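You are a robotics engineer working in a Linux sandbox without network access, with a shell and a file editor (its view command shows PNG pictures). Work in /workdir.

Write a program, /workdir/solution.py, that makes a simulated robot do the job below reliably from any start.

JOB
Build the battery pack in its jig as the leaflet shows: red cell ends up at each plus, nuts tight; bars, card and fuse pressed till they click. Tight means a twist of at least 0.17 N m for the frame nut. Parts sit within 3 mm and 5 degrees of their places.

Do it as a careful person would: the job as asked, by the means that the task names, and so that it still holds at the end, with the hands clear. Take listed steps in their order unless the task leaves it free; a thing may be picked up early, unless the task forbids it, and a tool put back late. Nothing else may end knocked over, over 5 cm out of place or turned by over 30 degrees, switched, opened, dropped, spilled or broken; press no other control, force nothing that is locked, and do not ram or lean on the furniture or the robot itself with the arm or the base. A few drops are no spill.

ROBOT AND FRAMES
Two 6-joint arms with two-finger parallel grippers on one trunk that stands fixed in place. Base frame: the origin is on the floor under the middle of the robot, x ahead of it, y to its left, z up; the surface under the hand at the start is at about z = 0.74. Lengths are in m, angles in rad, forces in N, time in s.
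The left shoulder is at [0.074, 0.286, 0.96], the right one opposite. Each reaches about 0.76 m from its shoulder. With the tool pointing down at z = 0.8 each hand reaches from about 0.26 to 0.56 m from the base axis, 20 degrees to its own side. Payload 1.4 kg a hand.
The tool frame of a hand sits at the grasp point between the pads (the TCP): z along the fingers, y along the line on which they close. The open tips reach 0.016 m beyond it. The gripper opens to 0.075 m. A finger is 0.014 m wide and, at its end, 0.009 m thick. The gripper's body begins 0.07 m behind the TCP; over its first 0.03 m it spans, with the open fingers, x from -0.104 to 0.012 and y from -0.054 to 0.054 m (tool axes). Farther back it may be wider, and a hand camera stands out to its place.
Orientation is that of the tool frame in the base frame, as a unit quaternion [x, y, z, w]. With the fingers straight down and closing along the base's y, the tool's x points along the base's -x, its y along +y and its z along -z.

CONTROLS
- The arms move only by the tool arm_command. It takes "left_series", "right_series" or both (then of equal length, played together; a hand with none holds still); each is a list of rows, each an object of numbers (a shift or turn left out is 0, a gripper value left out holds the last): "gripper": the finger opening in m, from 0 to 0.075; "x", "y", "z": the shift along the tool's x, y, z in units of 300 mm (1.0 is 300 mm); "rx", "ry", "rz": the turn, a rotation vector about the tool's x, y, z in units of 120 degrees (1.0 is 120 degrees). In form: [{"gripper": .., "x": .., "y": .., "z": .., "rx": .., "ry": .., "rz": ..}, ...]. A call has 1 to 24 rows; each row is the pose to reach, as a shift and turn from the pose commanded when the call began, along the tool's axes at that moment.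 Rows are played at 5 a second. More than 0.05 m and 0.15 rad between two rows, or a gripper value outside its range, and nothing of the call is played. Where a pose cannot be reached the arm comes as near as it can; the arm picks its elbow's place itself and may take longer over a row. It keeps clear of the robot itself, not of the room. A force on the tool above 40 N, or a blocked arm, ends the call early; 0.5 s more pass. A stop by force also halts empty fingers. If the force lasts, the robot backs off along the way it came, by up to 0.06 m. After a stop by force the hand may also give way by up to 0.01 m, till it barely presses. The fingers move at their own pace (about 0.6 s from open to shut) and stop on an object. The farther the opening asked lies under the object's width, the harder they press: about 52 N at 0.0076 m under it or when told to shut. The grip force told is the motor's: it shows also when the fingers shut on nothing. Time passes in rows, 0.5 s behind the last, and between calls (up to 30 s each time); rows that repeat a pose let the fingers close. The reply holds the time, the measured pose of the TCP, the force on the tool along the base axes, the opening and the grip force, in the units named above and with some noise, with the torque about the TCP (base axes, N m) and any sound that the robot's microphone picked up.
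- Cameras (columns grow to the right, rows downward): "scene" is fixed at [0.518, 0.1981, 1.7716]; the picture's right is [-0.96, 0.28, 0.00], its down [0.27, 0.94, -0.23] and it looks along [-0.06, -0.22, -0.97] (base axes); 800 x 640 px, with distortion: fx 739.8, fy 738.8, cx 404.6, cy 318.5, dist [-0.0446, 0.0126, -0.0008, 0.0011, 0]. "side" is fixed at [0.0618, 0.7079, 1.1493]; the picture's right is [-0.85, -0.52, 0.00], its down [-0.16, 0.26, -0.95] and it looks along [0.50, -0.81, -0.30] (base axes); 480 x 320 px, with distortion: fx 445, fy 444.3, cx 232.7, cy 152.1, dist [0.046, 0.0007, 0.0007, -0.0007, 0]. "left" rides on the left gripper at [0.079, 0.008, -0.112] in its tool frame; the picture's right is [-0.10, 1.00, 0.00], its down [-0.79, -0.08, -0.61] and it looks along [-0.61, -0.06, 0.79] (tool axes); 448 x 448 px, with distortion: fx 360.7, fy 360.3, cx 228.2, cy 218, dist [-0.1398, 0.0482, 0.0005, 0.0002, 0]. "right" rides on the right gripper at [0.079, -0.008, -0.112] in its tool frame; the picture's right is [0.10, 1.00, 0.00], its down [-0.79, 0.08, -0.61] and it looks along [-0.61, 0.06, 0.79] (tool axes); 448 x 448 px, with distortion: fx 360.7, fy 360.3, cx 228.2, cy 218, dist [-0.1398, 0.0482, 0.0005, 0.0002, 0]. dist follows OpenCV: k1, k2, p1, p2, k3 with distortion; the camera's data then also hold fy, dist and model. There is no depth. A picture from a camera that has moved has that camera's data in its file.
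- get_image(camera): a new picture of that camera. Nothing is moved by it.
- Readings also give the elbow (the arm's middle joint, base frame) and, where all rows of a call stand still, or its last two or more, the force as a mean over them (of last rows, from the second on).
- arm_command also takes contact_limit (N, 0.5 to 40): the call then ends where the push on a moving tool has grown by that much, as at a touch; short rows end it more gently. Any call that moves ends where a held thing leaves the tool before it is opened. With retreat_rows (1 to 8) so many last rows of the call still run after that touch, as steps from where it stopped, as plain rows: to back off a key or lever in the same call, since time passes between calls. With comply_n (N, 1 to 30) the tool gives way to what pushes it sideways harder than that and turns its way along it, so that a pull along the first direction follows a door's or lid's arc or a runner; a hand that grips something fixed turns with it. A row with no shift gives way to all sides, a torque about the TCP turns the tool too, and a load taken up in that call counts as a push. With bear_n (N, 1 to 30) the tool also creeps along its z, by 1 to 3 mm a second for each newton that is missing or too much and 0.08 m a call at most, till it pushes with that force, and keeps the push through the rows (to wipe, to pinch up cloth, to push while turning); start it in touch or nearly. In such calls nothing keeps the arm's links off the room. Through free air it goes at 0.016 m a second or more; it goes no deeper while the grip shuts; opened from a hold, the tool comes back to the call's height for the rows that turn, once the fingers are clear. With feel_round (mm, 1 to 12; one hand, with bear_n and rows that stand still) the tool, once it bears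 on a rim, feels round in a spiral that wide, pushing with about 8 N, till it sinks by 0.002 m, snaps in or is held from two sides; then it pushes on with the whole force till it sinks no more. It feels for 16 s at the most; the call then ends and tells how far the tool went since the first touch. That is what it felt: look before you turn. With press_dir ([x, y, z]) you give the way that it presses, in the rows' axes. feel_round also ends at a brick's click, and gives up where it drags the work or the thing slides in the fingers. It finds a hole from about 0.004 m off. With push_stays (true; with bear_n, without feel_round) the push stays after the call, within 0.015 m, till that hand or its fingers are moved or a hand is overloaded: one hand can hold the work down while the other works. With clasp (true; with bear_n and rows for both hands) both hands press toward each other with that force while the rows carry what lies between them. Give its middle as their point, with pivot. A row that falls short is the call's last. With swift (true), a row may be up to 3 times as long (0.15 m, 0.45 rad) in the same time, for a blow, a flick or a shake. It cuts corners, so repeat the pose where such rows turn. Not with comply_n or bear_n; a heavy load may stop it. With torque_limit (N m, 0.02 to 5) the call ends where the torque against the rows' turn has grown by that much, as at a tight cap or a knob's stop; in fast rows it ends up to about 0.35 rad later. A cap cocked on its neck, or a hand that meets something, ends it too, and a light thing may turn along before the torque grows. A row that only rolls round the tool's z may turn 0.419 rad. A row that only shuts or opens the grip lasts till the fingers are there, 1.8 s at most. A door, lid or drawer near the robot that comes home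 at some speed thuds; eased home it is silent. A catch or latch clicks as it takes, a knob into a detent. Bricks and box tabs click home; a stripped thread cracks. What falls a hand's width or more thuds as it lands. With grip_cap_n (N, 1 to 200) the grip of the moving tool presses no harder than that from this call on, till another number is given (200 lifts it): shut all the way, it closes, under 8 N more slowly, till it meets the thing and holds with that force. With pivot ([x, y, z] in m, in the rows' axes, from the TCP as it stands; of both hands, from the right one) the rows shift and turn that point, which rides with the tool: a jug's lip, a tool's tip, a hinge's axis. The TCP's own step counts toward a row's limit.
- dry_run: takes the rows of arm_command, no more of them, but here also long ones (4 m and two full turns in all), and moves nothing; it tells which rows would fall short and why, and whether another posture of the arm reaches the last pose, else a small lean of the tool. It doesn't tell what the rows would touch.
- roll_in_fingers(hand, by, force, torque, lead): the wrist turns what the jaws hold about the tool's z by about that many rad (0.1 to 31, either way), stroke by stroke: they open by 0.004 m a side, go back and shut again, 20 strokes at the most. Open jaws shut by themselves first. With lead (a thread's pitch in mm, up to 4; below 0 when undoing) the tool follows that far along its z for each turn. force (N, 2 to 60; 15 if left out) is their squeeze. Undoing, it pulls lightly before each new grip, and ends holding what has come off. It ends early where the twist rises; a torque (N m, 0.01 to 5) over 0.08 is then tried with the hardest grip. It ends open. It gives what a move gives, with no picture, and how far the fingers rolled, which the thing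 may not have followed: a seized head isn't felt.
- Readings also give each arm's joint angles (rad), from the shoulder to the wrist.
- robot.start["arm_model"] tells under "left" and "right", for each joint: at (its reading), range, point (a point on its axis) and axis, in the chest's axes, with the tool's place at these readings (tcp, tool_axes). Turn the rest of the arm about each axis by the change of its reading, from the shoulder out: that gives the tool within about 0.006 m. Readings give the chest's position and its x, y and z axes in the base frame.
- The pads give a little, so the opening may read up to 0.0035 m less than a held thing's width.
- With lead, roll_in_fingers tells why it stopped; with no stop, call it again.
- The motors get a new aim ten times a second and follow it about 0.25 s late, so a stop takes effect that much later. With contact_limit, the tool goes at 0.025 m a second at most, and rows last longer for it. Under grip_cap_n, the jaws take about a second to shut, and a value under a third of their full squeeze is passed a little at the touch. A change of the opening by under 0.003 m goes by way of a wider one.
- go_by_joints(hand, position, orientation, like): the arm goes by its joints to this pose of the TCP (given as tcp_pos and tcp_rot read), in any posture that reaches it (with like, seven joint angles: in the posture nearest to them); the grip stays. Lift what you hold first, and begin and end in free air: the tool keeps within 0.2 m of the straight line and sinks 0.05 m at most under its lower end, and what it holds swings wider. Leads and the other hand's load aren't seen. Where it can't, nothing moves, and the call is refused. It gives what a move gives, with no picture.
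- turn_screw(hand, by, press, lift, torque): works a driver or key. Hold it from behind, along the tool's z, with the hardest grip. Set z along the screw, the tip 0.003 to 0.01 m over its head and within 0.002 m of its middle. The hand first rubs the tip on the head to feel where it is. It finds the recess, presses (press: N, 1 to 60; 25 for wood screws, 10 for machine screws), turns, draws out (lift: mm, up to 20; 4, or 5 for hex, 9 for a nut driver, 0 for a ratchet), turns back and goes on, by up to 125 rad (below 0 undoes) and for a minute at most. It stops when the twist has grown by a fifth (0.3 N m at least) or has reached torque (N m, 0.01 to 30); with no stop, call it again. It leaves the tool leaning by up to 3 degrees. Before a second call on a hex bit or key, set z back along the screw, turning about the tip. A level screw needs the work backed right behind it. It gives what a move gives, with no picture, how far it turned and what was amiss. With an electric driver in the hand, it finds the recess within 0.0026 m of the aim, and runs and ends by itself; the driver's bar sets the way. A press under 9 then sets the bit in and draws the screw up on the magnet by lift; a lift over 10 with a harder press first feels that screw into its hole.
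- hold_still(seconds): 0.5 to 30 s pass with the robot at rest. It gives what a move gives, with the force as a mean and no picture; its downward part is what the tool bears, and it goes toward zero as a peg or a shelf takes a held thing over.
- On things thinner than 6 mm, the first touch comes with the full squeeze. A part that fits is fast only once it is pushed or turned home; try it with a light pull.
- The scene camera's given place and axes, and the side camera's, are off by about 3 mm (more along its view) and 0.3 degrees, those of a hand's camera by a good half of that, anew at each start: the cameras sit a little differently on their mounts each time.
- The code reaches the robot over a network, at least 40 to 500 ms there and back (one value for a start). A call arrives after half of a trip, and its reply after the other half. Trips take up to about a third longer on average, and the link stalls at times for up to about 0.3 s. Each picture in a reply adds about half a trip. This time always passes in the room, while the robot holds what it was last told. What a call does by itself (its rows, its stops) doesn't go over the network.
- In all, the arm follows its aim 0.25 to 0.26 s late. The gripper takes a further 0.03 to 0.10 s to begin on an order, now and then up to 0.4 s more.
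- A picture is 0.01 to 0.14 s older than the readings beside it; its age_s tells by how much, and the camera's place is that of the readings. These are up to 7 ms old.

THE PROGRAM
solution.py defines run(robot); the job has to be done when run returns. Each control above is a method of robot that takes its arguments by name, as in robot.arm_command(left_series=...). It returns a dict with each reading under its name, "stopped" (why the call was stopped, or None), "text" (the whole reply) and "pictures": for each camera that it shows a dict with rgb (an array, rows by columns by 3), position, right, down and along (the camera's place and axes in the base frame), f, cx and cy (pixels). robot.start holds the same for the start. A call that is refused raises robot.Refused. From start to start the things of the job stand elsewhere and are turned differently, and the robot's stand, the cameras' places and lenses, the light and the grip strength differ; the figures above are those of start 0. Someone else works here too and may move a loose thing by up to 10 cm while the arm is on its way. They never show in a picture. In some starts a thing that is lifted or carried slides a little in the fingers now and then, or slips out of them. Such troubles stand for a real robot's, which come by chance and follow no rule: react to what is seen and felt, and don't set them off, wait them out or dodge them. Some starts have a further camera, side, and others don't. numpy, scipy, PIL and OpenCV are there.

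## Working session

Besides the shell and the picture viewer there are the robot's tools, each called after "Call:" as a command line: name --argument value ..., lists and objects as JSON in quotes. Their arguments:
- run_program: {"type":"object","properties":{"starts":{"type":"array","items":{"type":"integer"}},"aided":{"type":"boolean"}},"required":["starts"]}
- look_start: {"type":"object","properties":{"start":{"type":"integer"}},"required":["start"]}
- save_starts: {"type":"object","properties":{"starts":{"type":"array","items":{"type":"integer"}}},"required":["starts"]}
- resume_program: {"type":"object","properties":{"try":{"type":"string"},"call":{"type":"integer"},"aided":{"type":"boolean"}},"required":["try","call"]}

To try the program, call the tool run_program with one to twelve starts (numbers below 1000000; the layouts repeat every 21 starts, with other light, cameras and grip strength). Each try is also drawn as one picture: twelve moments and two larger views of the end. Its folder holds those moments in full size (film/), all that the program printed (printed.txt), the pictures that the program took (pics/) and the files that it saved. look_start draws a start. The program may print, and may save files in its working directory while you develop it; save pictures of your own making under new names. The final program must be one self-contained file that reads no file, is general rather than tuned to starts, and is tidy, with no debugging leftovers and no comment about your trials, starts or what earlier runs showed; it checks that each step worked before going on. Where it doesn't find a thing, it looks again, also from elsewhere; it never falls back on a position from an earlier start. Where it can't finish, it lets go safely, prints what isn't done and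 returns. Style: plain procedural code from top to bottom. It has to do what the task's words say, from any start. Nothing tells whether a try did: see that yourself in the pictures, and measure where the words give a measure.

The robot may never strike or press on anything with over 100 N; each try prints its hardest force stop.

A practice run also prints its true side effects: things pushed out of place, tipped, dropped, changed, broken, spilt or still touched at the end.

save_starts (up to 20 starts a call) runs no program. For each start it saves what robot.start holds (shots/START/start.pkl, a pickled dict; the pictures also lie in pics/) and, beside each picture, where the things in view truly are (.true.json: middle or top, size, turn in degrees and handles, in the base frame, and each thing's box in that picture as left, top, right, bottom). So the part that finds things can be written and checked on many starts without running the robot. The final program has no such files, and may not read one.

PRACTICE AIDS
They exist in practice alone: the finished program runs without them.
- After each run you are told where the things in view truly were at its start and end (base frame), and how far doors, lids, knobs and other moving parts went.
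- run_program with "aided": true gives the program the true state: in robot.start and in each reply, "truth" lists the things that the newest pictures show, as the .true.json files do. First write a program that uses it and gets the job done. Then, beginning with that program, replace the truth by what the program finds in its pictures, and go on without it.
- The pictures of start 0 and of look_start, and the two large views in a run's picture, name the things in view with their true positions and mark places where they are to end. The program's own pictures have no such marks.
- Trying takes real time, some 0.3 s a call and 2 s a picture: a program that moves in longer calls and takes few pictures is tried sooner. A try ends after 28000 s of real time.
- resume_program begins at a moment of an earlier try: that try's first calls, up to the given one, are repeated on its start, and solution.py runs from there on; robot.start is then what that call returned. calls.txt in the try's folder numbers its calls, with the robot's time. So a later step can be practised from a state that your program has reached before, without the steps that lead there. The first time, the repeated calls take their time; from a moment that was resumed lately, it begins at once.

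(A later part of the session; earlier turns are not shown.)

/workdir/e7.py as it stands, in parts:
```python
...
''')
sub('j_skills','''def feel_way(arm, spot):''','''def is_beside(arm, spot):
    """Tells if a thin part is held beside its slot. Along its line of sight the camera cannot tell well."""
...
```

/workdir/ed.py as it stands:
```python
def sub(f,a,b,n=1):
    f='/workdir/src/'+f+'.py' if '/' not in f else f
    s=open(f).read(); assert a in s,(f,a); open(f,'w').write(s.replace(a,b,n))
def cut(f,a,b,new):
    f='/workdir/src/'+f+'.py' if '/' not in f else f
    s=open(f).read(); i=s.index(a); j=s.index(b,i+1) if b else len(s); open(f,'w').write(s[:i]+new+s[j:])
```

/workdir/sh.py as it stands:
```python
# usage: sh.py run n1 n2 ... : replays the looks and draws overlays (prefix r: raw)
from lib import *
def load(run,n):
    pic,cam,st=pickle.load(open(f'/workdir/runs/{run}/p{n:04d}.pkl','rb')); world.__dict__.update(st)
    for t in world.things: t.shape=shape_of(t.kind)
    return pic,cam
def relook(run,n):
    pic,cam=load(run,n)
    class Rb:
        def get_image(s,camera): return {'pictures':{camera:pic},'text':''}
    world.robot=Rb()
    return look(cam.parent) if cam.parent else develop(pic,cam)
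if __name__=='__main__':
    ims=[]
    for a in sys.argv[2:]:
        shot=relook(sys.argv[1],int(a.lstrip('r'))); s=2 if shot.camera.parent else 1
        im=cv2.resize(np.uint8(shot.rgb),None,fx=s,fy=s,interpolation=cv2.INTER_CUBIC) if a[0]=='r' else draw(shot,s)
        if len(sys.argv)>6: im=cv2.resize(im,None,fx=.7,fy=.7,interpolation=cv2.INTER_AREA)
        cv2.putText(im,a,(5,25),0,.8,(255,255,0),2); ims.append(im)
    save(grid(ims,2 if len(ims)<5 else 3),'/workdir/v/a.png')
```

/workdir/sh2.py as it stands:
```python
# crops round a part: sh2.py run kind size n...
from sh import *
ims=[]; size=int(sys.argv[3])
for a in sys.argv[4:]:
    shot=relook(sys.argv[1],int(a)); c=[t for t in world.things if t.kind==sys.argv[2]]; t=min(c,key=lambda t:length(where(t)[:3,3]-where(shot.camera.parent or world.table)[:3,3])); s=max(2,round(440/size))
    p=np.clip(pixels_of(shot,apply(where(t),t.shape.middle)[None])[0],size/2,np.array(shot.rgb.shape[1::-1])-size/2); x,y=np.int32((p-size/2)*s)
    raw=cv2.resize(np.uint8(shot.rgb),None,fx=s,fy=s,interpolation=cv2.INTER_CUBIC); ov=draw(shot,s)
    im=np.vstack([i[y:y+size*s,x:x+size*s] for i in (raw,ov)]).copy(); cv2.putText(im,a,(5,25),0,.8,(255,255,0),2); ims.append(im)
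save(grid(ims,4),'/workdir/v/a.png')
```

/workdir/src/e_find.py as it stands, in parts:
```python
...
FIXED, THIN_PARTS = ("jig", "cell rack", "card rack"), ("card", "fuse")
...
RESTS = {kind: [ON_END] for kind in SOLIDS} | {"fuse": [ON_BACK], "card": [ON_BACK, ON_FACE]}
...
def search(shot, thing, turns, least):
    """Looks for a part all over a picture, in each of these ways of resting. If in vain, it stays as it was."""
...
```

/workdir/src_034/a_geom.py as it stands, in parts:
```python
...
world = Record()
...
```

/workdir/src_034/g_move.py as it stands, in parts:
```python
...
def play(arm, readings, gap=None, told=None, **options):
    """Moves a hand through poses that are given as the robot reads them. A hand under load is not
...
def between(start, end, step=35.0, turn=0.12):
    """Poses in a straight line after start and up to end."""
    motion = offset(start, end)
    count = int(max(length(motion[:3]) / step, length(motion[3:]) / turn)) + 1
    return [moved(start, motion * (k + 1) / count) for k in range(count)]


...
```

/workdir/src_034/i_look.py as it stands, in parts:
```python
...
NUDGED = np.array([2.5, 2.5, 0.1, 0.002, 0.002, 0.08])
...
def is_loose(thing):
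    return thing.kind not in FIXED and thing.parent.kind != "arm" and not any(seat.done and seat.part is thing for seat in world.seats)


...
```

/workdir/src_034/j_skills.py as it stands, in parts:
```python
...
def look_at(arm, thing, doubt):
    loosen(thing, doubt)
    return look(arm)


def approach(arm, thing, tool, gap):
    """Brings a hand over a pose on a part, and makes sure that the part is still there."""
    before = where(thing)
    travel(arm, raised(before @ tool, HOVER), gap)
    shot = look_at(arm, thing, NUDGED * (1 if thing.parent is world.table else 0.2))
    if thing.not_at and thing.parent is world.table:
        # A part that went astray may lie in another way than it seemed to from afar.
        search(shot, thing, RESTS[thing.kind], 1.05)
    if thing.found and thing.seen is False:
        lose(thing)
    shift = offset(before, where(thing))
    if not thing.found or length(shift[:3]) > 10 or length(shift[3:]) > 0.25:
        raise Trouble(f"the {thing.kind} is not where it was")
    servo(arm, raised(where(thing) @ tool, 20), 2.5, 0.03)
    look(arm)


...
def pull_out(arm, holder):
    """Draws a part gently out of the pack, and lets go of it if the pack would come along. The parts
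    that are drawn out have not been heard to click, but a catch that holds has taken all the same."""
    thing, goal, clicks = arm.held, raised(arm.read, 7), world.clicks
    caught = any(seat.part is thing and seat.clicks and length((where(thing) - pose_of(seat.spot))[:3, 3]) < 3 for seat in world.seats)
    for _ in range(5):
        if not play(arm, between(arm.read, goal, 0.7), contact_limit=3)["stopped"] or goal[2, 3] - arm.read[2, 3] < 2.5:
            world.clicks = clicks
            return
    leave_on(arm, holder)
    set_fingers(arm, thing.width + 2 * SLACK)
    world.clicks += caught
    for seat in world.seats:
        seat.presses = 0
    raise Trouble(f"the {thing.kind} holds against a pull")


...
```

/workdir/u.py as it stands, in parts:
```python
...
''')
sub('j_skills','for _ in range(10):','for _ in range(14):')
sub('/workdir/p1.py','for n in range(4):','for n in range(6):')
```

```bash
cd /workdir && export OMP_NUM_THREADS=1 && python sh.py 034_start344 560 562 && cp v/a.png v/b.png; python sh2.py 034_start318 "plus cell" 200 $(grep -A30 "at\[579.6 -188.7" runs/034_start318/log.txt | grep look | awk '{print $1}' | sed -n '3,6p'); grep -A32 "at\[579.6 -188.7" runs/034_start318/log.txt | cut -c1-250 | tail -22
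```

```text
  138 t295 arm_ r n4 d[-0.0 -0.0 40.0] got[-0.2 -0.6 37.9] F[0.3 1.3 -1.4] gap16.6  
  139 t300 arm_ r n16 d[-204.0 76.1 50.3] got[-205.5 75.2 52.6] F[2.3 0.4 1.1] gap16.6  
    AIM [0.0 0.0] 13.2
  140 look r hand [0.6 -1.5 0.6 0.0 -0.1 0.0] plus cell 0.82/0.70[1.0 0.2 0.9 0.3 -0.3 -0.0] plus cell 0.79/0.87[-0.5 0.2 -0.0 0.1 0.0 -0.0]
  141 t303 arm_ r n7 d[-0.4 1.5 -54.7] got[-1.6 1.1 -52.2] F[0.6 0.3 0.4] gap16.6  
  142 t304 arm_ r n2 d[1.7 -0.2 -2.4] got[1.5 -0.9 -3.4] F[-1.6 -1.1 0.7] gap16.6  
  143 look r hand [-0.4 0.2 0.8 0.0 0.0 -0.1] plus cell 0.67/0.67[-0.2 0.1 0.1 0.0 0.1 0.0]
  144 t306 arm_ r n2 d[0.2 0.4 -1.1] got[0.5 1.0 -1.2] F[-1.3 -1.3 0.0] gap16.6  
  145 t307 arm_ r n2 d[-0.3 -0.5 0.1] got[0.0 0.1 0.0] F[-0.7 0.4 0.5] gap16.6  
  146 t308 arm_ r n2 d[-0.3 -0.6 0.1] got[0.3 -0.6 0.0] F[0.5 1.1 0.6] gap16.6  
  147 t309 arm_ r n2 d[-0.8 -0.4 0.1] got[-1.1 -1.4 -1.5] F[1.9 1.6 -0.8] gap16.6  
  148 t311 arm_ r n2 d[0.3 1.0 1.6] got[-0.8 1.5 1.8] F[0.8 -0.1 -1.9] gap16.6  
  149 t314 arm_ r n13 d[-0.0 0.1 -16.4] got[0.4 0.8 -13.7] F[0.1 -0.7 0.5] gap16.6 {'contact_limit': 5} 
      lower plus cell [-1.0 0.6 15.9] -> [-0.2 1.5 2.2][0.3 -0.3 0.1]
      SLID plus cell 6.0
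  150 look r hand [0.1 -0.4 0.1 -0.0 -0.1 0.1] plus cell 0.86/0.64[-6.9 1.0 2.1 0.3 3.3 -0.0]
      in? False plus cell out 4.2 [-2.7 -5.1 4.2][-2.8 0.8 0.1]
  151 t317 arm_ r n6 d[0.1 -0.3 65.9] got[0.3 0.5 63.7] F[-0.1 0.4 -1.1] gap16.6  
    AIM [0.0 0.0] 13.2
      SLID plus cell 6.0
  152 look r hand [0.5 -1.0 0.6 0.0 -0.0 0.2] plus cell 0.88/0.67[7.1 -0.9 -2.0 0.1 -2.7 -0.0]
  153 t320 arm_ r n6 d[-1.1 -1.5 -46.8] got[-2.8 -2.7 -44.7] F[0.8 0.6 0.6] gap16.6  
```

View /workdir/v/b.png

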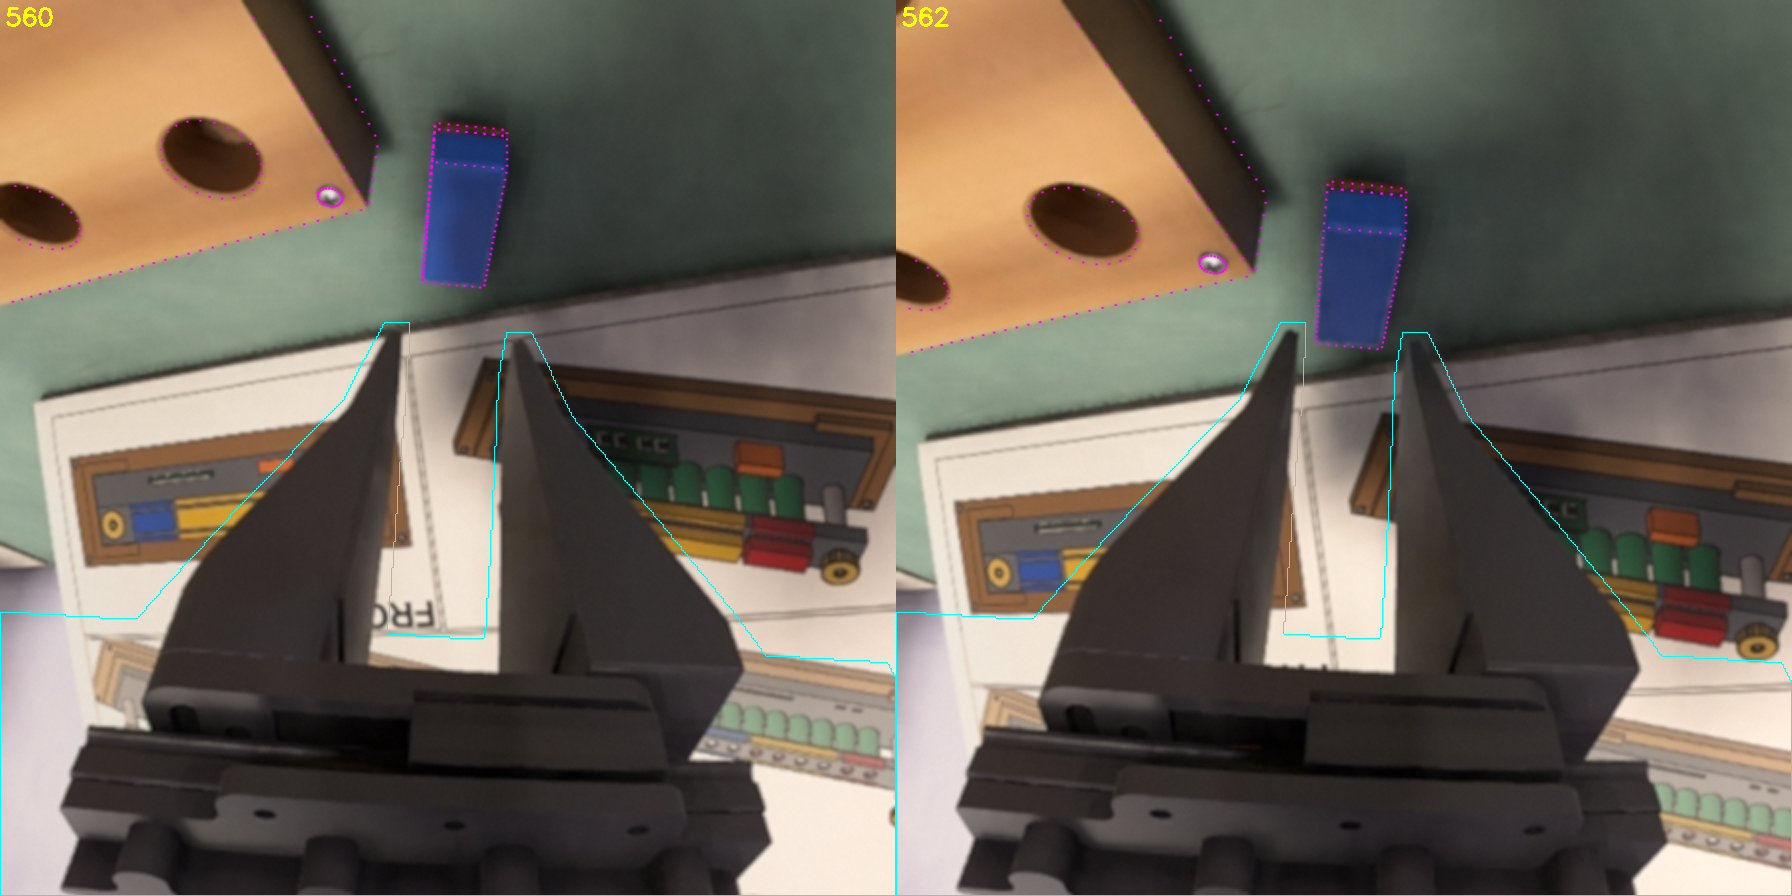

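```bash
cd /workdir && python - <<'E'
from ed import *
sub('j_skills','''def approach(arm, thing, tool, gap):''','''def reconsider(shot, thing):
    """Checks from near in which way a part lies, where that is in doubt: it went astray, it is a nut, or it is thin and in the pack."""
    if thing.parent is world.table and (thing.not_at or thing.kind == "nut"):
        search(shot, thing, RESTS[thing.kind] if thing.not_at else [], 1.05)
    elif thing.kind in THIN_PARTS and thing.parent.kind == "holder" and is_loose(thing):
        search(shot, thing, [], 0.8)


def approach(arm, thing, tool, gap):''')
sub('j_skills','''    shot = look_at(arm, thing, NUDGED * (1 if thing.parent is world.table else 0.2))
    if thing.not_at and thing.parent is world.table:
        # A part that went astray may lie in another way than it seemed to from afar.
        search(shot, thing, RESTS[thing.kind], 1.05)
''','''    reconsider(look_at(arm, thing, NUDGED * (1 if thing.parent is world.table else 0.2)), thing)
''')
sub('j_skills','''    for _ in range(5):
        if not play(arm, between(arm.read, goal, 0.7)''','''    for _ in range(10):
        if not play(arm, between(arm.read, goal, 0.7)''')
E
grep -n "pull" runs/0{29,30,31,32,33}*/log.txt | cut -c1-120 | head -20; grep -B12 -h "holds against a pull" runs/0{29,30,31,32,33}*/log.txt | grep "contact_limit': 3\|TROUBLE" | cut -c1-100 | head -60
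```

```text
(no output)
```

```bash
cd /workdir && grep -l "against a pull" runs/*/log.txt; grep -B7 -h "against a pull" runs/0[12]*/log.txt | grep "contact_limit': 3\|TROUBLE" | cut -c1-100 | head -40; grep -h "contact_limit': 3" runs/0{29,30,31,32,33,34}*/log.txt | cut -c1-130 | head -40
```

```text
runs/034_start347/log.txt
  764 t1342 arm_ r n10 d[0.0 0.0 7.0] got[-0.4 -1.0 2.8] F[0.9 0.6 0.4] gap14.8 {'contact_limit': 3} stopped in row 10 (right hand
  777 t1365 arm_ l n11 d[-0.0 -0.0 7.0] got[-0.8 -0.4 1.8] F[1.2 -1.1 0.3] gap14.6 {'contact_limit': 3} stopped in row 6 (left han
  790 t1381 arm_ l n11 d[0.0 -0.0 7.0] got[0.2 0.1 1.0] F[-0.8 1.3 -0.2] gap14.6 {'contact_limit': 3} stopped in row 6 (left hand)
  804 t1405 arm_ r n10 d[0.0 0.0 7.0] got[0.2 -1.3 3.1] F[-0.8 -0.3 0.2] gap14.6 {'contact_limit': 3} stopped in row 8 (right hand
  818 t1431 arm_ l n11 d[0.0 -0.0 7.0] got[0.2 0.6 4.0] F[1.3 -0.5 0.0] gap14.4 {'contact_limit': 3} stopped in row 11 (left hand)
  829 t1444 arm_ l n11 d[0.0 -0.0 7.0] got[-0.3 -0.1 -0.3] F[3.4 -3.3 3.1] gap14.7 {'contact_limit': 3} stopped in row 3 (left han
  841 t1466 arm_ r n10 d[0.0 0.0 7.0] got[-0.2 1.0 1.4] F[1.3 1.2 0.0] gap14.7 {'contact_limit': 3} stopped in row 6 (right hand):
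  854 t1488 arm_ l n10 d[-0.0 0.0 7.0] got[0.2 0.3 0.0] F[-0.5 -0.1 0.2] gap14.4 {'contact_limit': 3} stopped in row 3 (left hand)
  867 t1512 arm_ r n11 d[-0.0 0.0 7.0] got[0.6 0.5 6.6] F[-0.5 1.1 -0.4] gap14.7 {'contact_limit': 3} stopped in row 11 (right han
  881 t1538 arm_ l n11 d[0.0 -0.0 7.0] got[-0.4 -0.1 0.4] F[2.1 -1.3 -0.6] gap14.7 {'contact_limit': 3} stopped in row 3 (left han
  895 t1565 arm_ r n11 d[0.0 0.0 7.0] got[0.5 1.0 3.3] F[-0.6 -0.2 0.2] gap14.6 {'contact_limit': 3} stopped in row 7 (right hand)
  907 t1589 arm_ l n10 d[0.0 0.0 7.0] got[-0.6 -0.3 0.5] F[0.8 -1.1 -0.8] gap14.7 {'contact_limit': 3} stopped in row 6 (left hand
  918 t1612 arm_ r n11 d[-0.0 0.0 7.0] got[0.5 0.7 4.7] F[-1.4 -0.3 -1.0] gap14.3 {'contact_limit': 3} 
  822 t1750 arm_ l n10 d[-0.0 0.0 7.0] got[0.9 0.0 2.2] F[0.2 0.5 -0.6] gap14.8 {'contact_limit': 3} stopped in row 7 (left hand):
  832 t1765 arm_ l n11 d[0.0 0.0 7.0] got[0.3 -0.4 4.2] F[0.2 -0.2 -1.8] gap14.4 {'contact_limit': 3} 
  307 t527 arm_ l n10 d[-0.0 -0.0 7.0] got[0.1 -0.7 1.0] F[0.2 -0.5 -0.7] gap28.0 {'contact_limit': 3} stopped in row 6 (left hand
  308 t528 arm_ l n9 d[-0.1 0.7 6.0] got[0.1 0.2 -0.2] F[-2.0 0.8 -2.2] gap28.0 {'contact_limit': 3} stopped in row 3 (left hand):
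  309 t530 arm_ l n9 d[-0.2 0.5 6.2] got[-0.1 -0.1 -0.1] F[-1.7 2.1 -0.5] gap28.0 {'contact_limit': 3} stopped in row 5 (left hand
  310 t532 arm_ l n10 d[-0.1 0.6 6.3] got[-0.1 -0.1 0.1] F[-0.9 2.5 -0.6] gap28.0 {'contact_limit': 3} stopped in row 5 (left hand
  311 t533 arm_ l n9 d[0.0 0.7 6.2] got[0.1 0.1 -0.2] F[-0.2 2.0 -0.8] gap27.9 {'contact_limit': 3} stopped in row 2 (left hand): 
  691 t1294 arm_ r n10 d[-0.0 -0.0 7.0] got[-0.1 0.1 1.9] F[0.6 0.5 -0.9] gap27.5 {'contact_limit': 3} stopped in row 5 (right han
  692 t1296 arm_ r n8 d[0.1 -0.1 5.1] got[0.3 -0.4 4.8] F[1.2 1.4 -2.9] gap27.5 {'contact_limit': 3} 
  719 t1273 arm_ r n11 d[0.0 -0.0 7.0] got[0.0 -0.1 0.3] F[0.1 0.8 1.0] gap14.3 {'contact_limit': 3} stopped in row 4 (right hand)
  720 t1274 arm_ r n10 d[0.0 0.1 6.7] got[0.0 0.0 0.0] F[2.5 0.3 2.8] gap14.3 {'contact_limit': 3} stopped in row 2 (right hand): 
  721 t1275 arm_ r n10 d[0.0 0.1 6.7] got[0.0 0.0 0.0] F[1.6 0.7 2.1] gap14.3 {'contact_limit': 3} stopped in row 2 (right hand): 
  722 t1276 arm_ r n10 d[-0.0 0.1 6.7] got[-0.1 0.0 0.3] F[1.1 0.8 2.1] gap14.3 {'contact_limit': 3} stopped in row 2 (right hand)
  723 t1277 arm_ r n10 d[0.1 0.1 6.4] got[0.0 0.2 0.0] F[-2.1 -1.3 -0.4] gap14.3 {'contact_limit': 3} stopped in row 2 (right hand
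  733 t1288 arm_ r n10 d[0.0 -0.0 7.0] got[0.1 0.2 0.1] F[-0.7 -0.2 0.5] gap14.4 {'contact_limit': 3} stopped in row 3 (right hand
  734 t1290 arm_ r n10 d[-0.1 -0.2 6.9] got[0.3 -0.4 0.1] F[-2.8 -1.1 0.3] gap14.4 {'contact_limit': 3} stopped in row 3 (right ha
  735 t1292 arm_ r n10 d[-0.4 0.2 6.8] got[0.1 0.0 0.5] F[2.5 0.5 -0.2] gap14.4 {'contact_limit': 3} stopped in row 7 (right hand)
  736 t1294 arm_ r n10 d[-0.5 0.2 6.3] got[-0.6 0.2 -0.3] F[0.2 0.1 1.3] gap14.4 {'contact_limit': 3} stopped in row 6 (right hand
  737 t1295 arm_ r n10 d[0.1 -0.0 6.6] got[0.2 -0.5 -0.1] F[-2.6 -0.4 0.5] gap14.4 {'contact_limit': 3} stopped in row 3 (right ha
  748 t1308 arm_ r n11 d[-0.0 0.0 7.0] got[0.1 0.0 0.1] F[-3.2 -0.9 -0.2] gap14.7 {'contact_limit': 3} stopped in row 4 (right han
  749 t1310 arm_ r n10 d[-0.1 0.0 6.9] got[-0.1 0.0 0.1] F[0.3 1.4 0.1] gap14.7 {'contact_limit': 3} stopped in row 4 (right hand)
  750 t1311 arm_ r n10 d[-0.0 -0.0 6.8] got[-0.1 0.1 -0.2] F[-1.8 -0.1 0.0] gap14.7 {'contact_limit': 3} stopped in row 2 (right h
  751 t1312 arm_ r n11 d[0.1 -0.1 7.0] got[0.3 -0.3 0.2] F[1.3 1.6 1.4] gap14.7 {'contact_limit': 3} stopped in row 3 (right hand)
  752 t1313 arm_ r n10 d[-0.2 0.2 6.8] got[0.0 0.2 -0.1] F[-2.5 -1.3 -0.7] gap14.7 {'contact_limit': 3} stopped in row 2 (right ha
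  766 t1337 arm_ l n11 d[0.0 -0.0 7.0] got[-0.1 0.3 0.5] F[1.4 -1.6 0.2] gap14.4 {'contact_limit': 3} stopped in row 4 (left hand)
  767 t1338 arm_ l n10 d[0.1 -0.3 6.5] got[-0.3 -0.2 -0.1] F[1.8 -1.3 2.0] gap14.4 {'contact_limit': 3} stopped in row 2 (left han
  768 t1339 arm_ l n10 d[0.4 -0.1 6.6] got[-0.1 -0.1 0.0] F[1.8 -1.4 1.9] gap14.4 {'contact_limit': 3} stopped in row 2 (left hand
```

```bash
cd /workdir && wc -l src/*.py && cat src/j_skills.py
```

```text
    81 src/a_geom.py
   155 src/b_parts.py
   200 src/c_filter.py
    13 src/col.py
   280 src/d_vision.py
   344 src/e_find.py
   419 src/f_plan.py
   206 src/g_move.py
    29 src/h_seats.py
   150 src/i_look.py
   419 src/j_skills.py
  2296 total

# ---------------------------------------------------------------- handling a part

JOLTED = np.array([1, 1, 1.5, 0.03, 0.03, 0.02])
# Where to aim, try by try, across and along the holder.
AIMS = np.array([(0, 0), (0, 0), (-1.3, 0), (1.3, 0), (0, 1.2), (0, -1.2)])
# A slanting hand slides ahead as it touches, so a thin part is aimed short of its slot.
SHORT_AIMS = np.array([(-1.2, 0), (-2.4, 0), (-0.2, 0), (-1.6, 0.8), (-1.6, -0.8), (-3.6, 0), (0.8, 0), (-2.6, -0.8),
                       (-2.6, 0.8), (-4.8, 0)])
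# The path on which the holder is slid over the jig's rim.
ZIGZAG = np.c_[6 * np.sin(np.arange(1, 25) * np.pi / 4), np.minimum(7, 10 * np.sin(np.arange(1, 25) * np.pi / 24)), np.zeros(24)]
NUT_GAP = 40
# The squeeze (N) and the twist (N m) with which a nut is run down, and with which it is tightened.
RUNNING, TIGHTENING = (15, 0.11), (46, 0.26)
ROCKING = np.outer([0] * 8 + [3, 6, 6, 3, 0, -3, -6, -6, -3, 0, 0], (1, 0, 0))


def look_at(arm, thing, doubt):
    loosen(thing, doubt)
    return look(arm)


def reconsider(shot, thing):
    """Checks from near in which way a part lies, where that is in doubt: it went astray, it is a nut, or it is thin and in the pack."""
    if thing.parent is world.table and (thing.not_at or thing.kind == "nut"):
        search(shot, thing, RESTS[thing.kind] if thing.not_at else [], 1.05)
    elif thing.kind in THIN_PARTS and thing.parent.kind == "holder" and is_loose(thing):
        search(shot, thing, [], 0.8)


def approach(arm, thing, tool, gap):
    """Brings a hand over a pose on a part, and makes sure that the part is still there."""
    before = where(thing)
    travel(arm, raised(before @ tool, HOVER), gap)
    reconsider(look_at(arm, thing, NUDGED * (1 if thing.parent is world.table else 0.2)), thing)
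    if thing.found and thing.seen is False:
        lose(thing)
    shift = offset(before, where(thing))
    if not thing.found or length(shift[:3]) > 10 or length(shift[3:]) > 0.25:
        raise Trouble(f"the {thing.kind} is not where it was")
    servo(arm, raised(where(thing) @ tool, 20), 2.5, 0.03)
    look(arm)


def lift(arm, height=HOVER):
    check_move(arm, go(arm, raised(where(arm), height), 15))


def pull_out(arm, holder):
    """Draws a part gently out of the pack, and lets go of it if the pack would come along. The parts
    that are drawn out have not been heard to click, but a catch that holds has taken all the same."""
    thing, goal, clicks = arm.held, raised(arm.read, 7), world.clicks
    caught = any(seat.part is thing and seat.clicks and length((where(thing) - pose_of(seat.spot))[:3, 3]) < 3 for seat in world.seats)
    for _ in range(10):
        if not play(arm, between(arm.read, goal, 0.7), contact_limit=3)["stopped"] or goal[2, 3] - arm.read[2, 3] < 2.5:
            world.clicks = clicks
            return
    leave_on(arm, holder)
    set_fingers(arm, thing.width + 2 * SLACK)
    world.clicks += caught
    for seat in world.seats:
        seat.presses = 0
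    raise Trouble(f"the {thing.kind} holds against a pull")


def pick(leg):
    arm, thing, wider = leg.arm, leg.thing, np.array([8, 4, 0])
    costs = crowding(np.array([where(thing) @ leg.grip] * 3), leg.opening + wider, room_around(thing))
    gap = leg.opening + 2 * SLACK + wider[np.minimum(costs, 9).argmin()]
    approach(arm, thing, leg.grip, gap)
    servo(arm, where(thing) @ leg.grip, 0.8)
    miss = offset(where(thing) @ leg.grip, where(arm)) * (1, 0, 1, 0, 1, 0)
    set_fingers(arm, 0)
    if abs(arm.gap + 1.5 - leg.width) > 3.5 or arm.gap < 1:
        set_fingers(arm, gap)
        lose(thing)
        raise Trouble(f"the fingers missed the {thing.kind}")
    base = thing.parent
    aside, roll = (0.15, 0.01 + leg.roll / 2) if leg.width > 7 else (1, 0.06)
    lean = 0.012 if base is world.table and not thing.not_at else 0.025
    doubt = np.array([0.5, aside, 0.5, roll, lean, 0.01]) + leg.skew * np.array([6, 0, 4, 0.1, 0.05, 0.1])
    settle(thing, arm, np.linalg.inv(moved(leg.hold, miss)), doubt, PADS)
    arm.held, thing.width, thing.not_at = thing, leg.width, []
    if base.kind == "holder":
        pull_out(arm, base)
    lift(arm)


def hand_over(arm, spot, height, aim=(0, 0)):
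    """The pose of a hand that holds its part so high over a spot."""
    return pose((*where(spot.base)[:2, :2] @ aim, height)) @ where(spot.base) @ spot.held @ np.linalg.inv(arm.held.local)


def line_up(arm, spot, aim, rim):
    """Brings the held part to just over the rim of its spot, going by the hand's camera."""
    thing = arm.held
    if spot.base.kind == "holder":
        loosen(spot.base, IN_PLAY)
    look(arm)
    if not np.isfinite(strain(arm, hand_over(arm, spot, spot.short), 0.4)) or not thing.seen:
        raise Trouble(f"the {thing.kind} has shifted too far in the fingers")
    servo(arm, hand_over(arm, spot, rim + 5, aim), 1.5)
    look(arm)
    servo(arm, hand_over(arm, spot, rim + 2.5, aim), 0.6, 0.008, 5)


def standing_out(thing, spot):
    """How high the part's highest-riding end stands above its place."""
    corners = np.vstack(thing.shape.corners) * (not is_round(thing.kind))
    return (apply(where(thing), corners) - apply(pose_of(spot), corners))[:, 2].max()


def is_in(thing, spot, height):
    return standing_out(thing, spot) < height and length(where(thing)[:2, 3] - pose_of(spot)[:2, 3]) < 4.5


def is_beside(arm, spot):
    """Tells if a thin part is held beside its slot. Along its line of sight the camera cannot tell well."""
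    place, slot = where(arm.held), pose_of(spot)
    ray = (place - where(arm.camera))[:3, 3]
    return arm.held.kind in THIN_PARTS and abs((place - slot)[:3, 3] @ slot[:3, 0]) > 1.9 + 3 * abs(ray @ slot[:3, 0]) / length(ray)


def feel_way(arm, spot):
    """Slides the held part about on the rim of its spot, with a light push, till it drops in."""
    if arm.held.kind != "holder":
        bear_down(arm, 8, feel_round=4)
        return
    lengthwise = np.sign(offset(where(arm.held), pose_of(spot))[1])
    for sign in lengthwise, -lengthwise, lengthwise, -lengthwise:
        if standing_out(arm.held, spot) > 3.2:
            back = offset(where(arm.held), pose_of(spot))[:3] * (1, 1, 0)
            shifts = sign * ZIGZAG + np.minimum(np.linspace(0, 4, 24), 1)[:, None] * back
            bear_down(arm, 4, shifts @ pose_of(spot)[:3, :3].T)


def sink_in(arm, spot):
    """Lowers the held part into a spot, and aims anew where it stays on the rim. A cell, or a thin part
    that is held by its edges, would tip in the fingers if it felt for its way."""
    thing, clicks, rim = arm.held, world.clicks, spot.depth + bool(spot.short)
    is_cell, by_edges = thing.kind.endswith("cell"), thing.kind in THIN_PARTS and thing.width > THIN
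    # A cell's foot can be seen only while it is above its neighbours, and a long part may have tipped.
    high = thing.kind.endswith(("cell", "holder", "frame")) and np.isfinite(strain(arm, hand_over(arm, spot, 70)))
    entry = 70 if high else spot.depth + 20
    travel(arm, hand_over(arm, spot, entry))
    for aim in SHORT_AIMS if thing.kind in THIN_PARTS else AIMS:
        line_up(arm, spot, aim, rim)
        lower(arm, standing_out(thing, spot) + (2 if thing.kind == "holder" else 0.5) - spot.short)
        if standing_out(thing, spot) > spot.rest and not is_cell and not by_edges:
            feel_way(arm, spot)
        look(arm)
        if is_in(thing, spot, spot.rest) and not is_beside(arm, spot) or world.clicks > clicks:
            return
        if thing.kind.endswith("bar") and standing_out(thing, spot) > spot.depth + 1.5:
            raise Trouble(f"the {thing.kind} has tipped in the fingers")
        rim = np.clip(standing_out(thing, spot) - 1, rim, spot.depth + 4)
        lift(arm, (entry if is_cell else rim + 10) - standing_out(thing, spot))
    raise Trouble(f"the {thing.kind} does not go into its place")


def leave_on(arm, base):
    thing, arm.held = arm.held, None
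    settle(thing, base, np.linalg.inv(where(base)) @ where(thing), JOLTED)


def note_seated(thing, spot):
    settle(thing, spot.base, spot.local, JOLTED * (1, 1, 1, 1, 2, 1))


def let_go(arm, spot, clicked=False):
    """Leaves the held part in a spot. A thin one may then drop into its slot, or stay as it was held."""
    thing = arm.held
    ease_off(arm)
    leave_on(arm, spot.base)
    if spot.base is world.table:
        settle(thing, spot.base, spot.local, NUDGED)
    elif clicked or spot.base.kind == "card rack":
        note_seated(thing, spot)
    set_fingers(arm, thing.width + 2 * SLACK)
    unsettle(arm)
    lift(arm, 25)
    shot = look(arm)
    if thing.kind in THIN_PARTS and spot.base.kind == "holder" and not clicked:
        search(shot, thing, [], 0.8)


def put_down(arm, spot):
    if spot.depth:
        sink_in(arm, spot)
    else:
        travel(arm, hand_over(arm, spot, 20))
        look(arm)
        servo(arm, hand_over(arm, spot, 11), 2.5)
        lower(arm, 13)
    let_go(arm, spot)


def stroke(arm, nut, angles, squeeze, twist):
    """Grips a nut, turns it clockwise through these angles and lets go. Tells what stopped the turn."""
    axis, start = pose(where(nut)[:3, 3]), where(arm)
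    path = [axis @ pose((0, 0, -0.3 * angle), (0, 0, -angle)) @ np.linalg.inv(axis) @ start for angle in angles]
    reply = play(arm, [arm.read] + [reading_for(arm, tool) for tool in path], 0, grip_cap_n=squeeze, torque_limit=twist)
    play(arm, [arm.read], NUT_GAP, grip_cap_n=200)
    unsettle(arm)
    return reply["stopped"] or ""


def swing(arm, nut, spot, yaws, end):
    """Turns an open hand round a nut to one of these yaws, and looks at it."""
    tools = round_nut(nut, yaws)
    now = (tools[:, :3, 0] @ where(arm)[:3, 0]).argmax()
    steps = np.linspace(now, end, abs(end - now) // 2 + 2).round().astype(int)
    check_move(arm, play(arm, [reading_for(arm, tools[k]) for k in steps[1:]], swift=True))
    loosen(spot.base, 3 * IN_PLAY)
    height = np.clip(nut.local[2, 3] - spot.local[2, 3], 0, spot.rest)
    settle(nut, spot.base, raised(spot.local, height), [0.3, 0.3, 0.8, 0.005, 0.005, 0])
    look(arm)


def tighten(nut, spot):
    """Runs down a nut that sits on its post with a light grip, and then tightens it slowly with a firm one."""
    arm, yaws = plan_strokes(nut)
    entry = strain(arm, raised(round_nut(nut, yaws), HOVER)).argmin()
    approach(arm, nut, np.linalg.inv(where(nut)) @ round_nut(nut, yaws)[entry], NUT_GAP)
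    servo(arm, round_nut(nut, yaws)[entry], 1.5)
    for end in len(yaws) - 1, len(yaws) // 2, 0:
        swing(arm, nut, spot, yaws, end)
    down = tight = False
    for _ in range(450 // len(yaws)):
        if tight or nut.misses:
            break
        servo(arm, round_nut(nut, yaws)[0], 1.2, 0.02, 2)
        stop = stroke(arm, nut, 0.02 * np.arange(1, 24), *TIGHTENING) if down else stroke(arm, nut, yaws[0] - yaws[1:], *RUNNING)
        swing(arm, nut, spot, yaws, 0)
        tight = down and ("torque" in stop or "twist" in stop) and is_in(nut, spot, 3)
        down = bool(stop) or not down and is_in(nut, spot, 0)
    swing(arm, nut, spot, yaws, entry)
    lift(arm)
    return tight


def thumb(thing, spot):
    """Presses on a part with the shut fingers, and rocks it across the holder. A thin one that leans is first drawn upright."""
    arm, tool = plan_press(thing, spot)
    approach(arm, thing, tool, 0)
    servo(arm, raised(where(thing) @ tool, 3), 0.7)
    clicks, upright = world.clicks, (top_of(thing, pose_of(spot)) - top_of(thing, where(thing))) * (1, 1, 0)
    lower(arm, 8)
    if thing.kind in THIN_PARTS and 2.5 < length(upright) < 10:
        bear_down(arm, 4, np.linspace(0, 1, 10)[:, None] * upright)
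    if world.clicks == clicks:
        bear_down(arm, 25, ROCKING @ where(spot.base)[:3, :3].T)
    if world.clicks > clicks:
        note_seated(thing, spot)
    lift(arm, 25)
    shot = look_at(arm, thing, JOLTED * (world.clicks <= clicks))
    if thing.kind in THIN_PARTS and world.clicks <= clicks:
        search(shot, thing, [], 0.8)
    if thing.seen:
        thing.not_at = []


def install(arm, seat, spot):
    """Puts the held part in its seat."""
    seat.part, seat.spot, seat.presses, clicks = arm.held, spot, 0, world.clicks
    sink_in(arm, spot)
    if seat.clicks and world.clicks == clicks and not spot.short:
        bear_down(arm, 20, feel_round=3)
    let_go(arm, spot, world.clicks > clicks)


def has_clicked(seat):
    return seat.clicks and world.clicks > sum(other.clicks for other in world.seats if other.done)


def is_waiting(seat):
    """Tells if a part sits in its seat, and has only to be made fast. A nut is never taken off again."""
    thing = seat.part
    return bool(thing) and (has_clicked(seat) or thing.found and is_in(thing, seat.spot, seat.rest)
                            and (seat.presses < 4 or thing.kind == "nut"))


def fasten(seat):
    """Screws or presses home the part that sits in a seat. If a click is still missing, a part
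    that went in before it may have come loose, so those are pressed again too."""
    thing = seat.part
    seat.presses += 1

    def is_home():
        doubtful = thing.seen is False or thing.not_at and thing.kind != "nut"
        return has_clicked(seat) if seat.clicks else not doubtful and is_in(thing, seat.spot, 2.5)

    if thing.kind != "nut" and not is_home():
        thumb(thing, seat.spot)
    for other in world.seats if seat.presses == 3 and is_in(thing, seat.spot, 1.5) else []:
        if other.done and other.clicks and not is_home():
            thumb(other.part, other.spot)
    if thing.kind == "nut" and not tighten(thing, seat.spot) or not is_home():
        raise Trouble(f"the {thing.kind} is not fast in its place")
    settle(thing, seat.spot.base, seat.spot.local, [1, 1, 0.3, 0.005, 0.005, 0.005])
    seat.done = thing.found = True


def drag(thing):
    """Slides a part that no grasp can take to where there is more room and reach."""
    way = plan_drag(thing)
    if way is None:
        lose(thing)
        raise Trouble(f"the {thing.kind} cannot be reached")
    arm = way.arm
    approach(arm, thing, way.tool, 0)
    servo(arm, raised(where(thing) @ way.tool, 3 * way.pressed), 1.2)
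    start = where(arm)
    if way.pressed:
        lower(arm, 8)
        # A slanting hand gives way ahead as it presses.
        goal = pose(way.shift - 36 * start[:3, 2] * (1, 1, 0)) @ where(arm)
        bear_down(arm, 6, np.linspace(0, 1, 24)[:, None] * (reading_for(arm, goal) - arm.read)[:3, 3])
    else:
        go(arm, pose(way.shift) @ start, 5, contact_limit=12)
        go(arm, pose(-5 * way.shift / length(way.shift)) @ where(arm))
    went = (where(arm) - start)[:3, 3] * (1, 1, 0)
    settle(thing, world.table, np.linalg.inv(where(world.table)) @ pose(went) @ where(thing), 2 * NUDGED)
    lift(arm, 25)
    shot = look(arm)
    if where(thing)[2, 2] < 0.85 or not thing.seen:
        thing.seen = None
        search_all(shot, [thing], None, [1.05])
    thing.found, thing.hunts = bool(thing.seen), 0


def note_trouble(trouble):
    print(trouble)
    for arm in world.arms:
        arm.failures.append(where(arm))


def clear_hands():
    """After a trouble: sets down what a hand still holds, and takes the hands up."""
    for arm in world.arms:
        for _ in range(2):
            if arm.held and has_hold(arm):
                try:
                    lift(arm, 25)
                    put_down(arm, spare_spot(arm))
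                except world.faults as trouble:
                    note_trouble(trouble)
        if arm.held:
            thing = arm.held
            if has_hold(arm):
                go(arm, raised(where(arm), table_level() - where(arm)[2, 3]), 3, contact_limit=5)
            leave_on(arm, world.table)
            lose(thing)
            set_fingers(arm, thing.width + 2 * SLACK)
        if where(arm)[2, 3] < table_level() + 130:
            go(arm, raised(where(arm), HOVER), 15)


def lies_on_pack(thing):
    x, y, _ = apply(np.linalg.inv(where(first("jig"))) @ where(thing), thing.shape.middle)
    return is_loose(thing) and thing.parent is world.table and abs(x) < 45 and abs(y) < 145


def advance(seat):
    """Takes the next step toward filling a seat."""
    if is_waiting(seat):
        fasten(seat)
        return
    survey()
    things = [thing for thing in known() if thing.kind == seat.kind and is_loose(thing)]
    if is_waiting(seat):
        return
    if not things:
        raise Trouble(f"no {seat.kind} is to be seen")
    awkward = next(filter(lies_on_pack, known()), things[0])
    leg = choose_leg(things, seat) or plan_fetch(awkward)
    if leg is None:
        drag(awkward)
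        return
    pick(leg)
    if leg.spot is None:
        look(leg.arm)
        put_down(leg.arm, spare_spot(leg.arm))
    elif leg.spot.base.kind == seat.base:
        install(leg.arm, seat, leg.spot)
    else:
        put_down(leg.arm, leg.spot)


def attempt(step, *arguments):
    """Runs a step, and frees the hands if it goes wrong."""
    try:
        step(*arguments)
    except world.faults as trouble:
        note_trouble(trouble)
        clear_hands()


def fill_seats():
    """Fills the seats in their order, as far as that works."""
    while not all(seat.done for seat in world.seats):
        seat = next(seat for seat in world.seats if not seat.done)
        if seat.tries == 18:
            return
        seat.tries += 1
        attempt(advance, seat)


def run(robot):
    try:
        set_up(robot)
        attempt(get_bearings)
        fill_seats()
        for arm in 2 * world.arms:
            attempt(park, arm)
    except world.faults as trouble:
        print(trouble)
    left = [seat.kind for seat in world.seats if not seat.done]
    print("Not done: " + ", ".join(left) if left else "The battery pack is built.")
```

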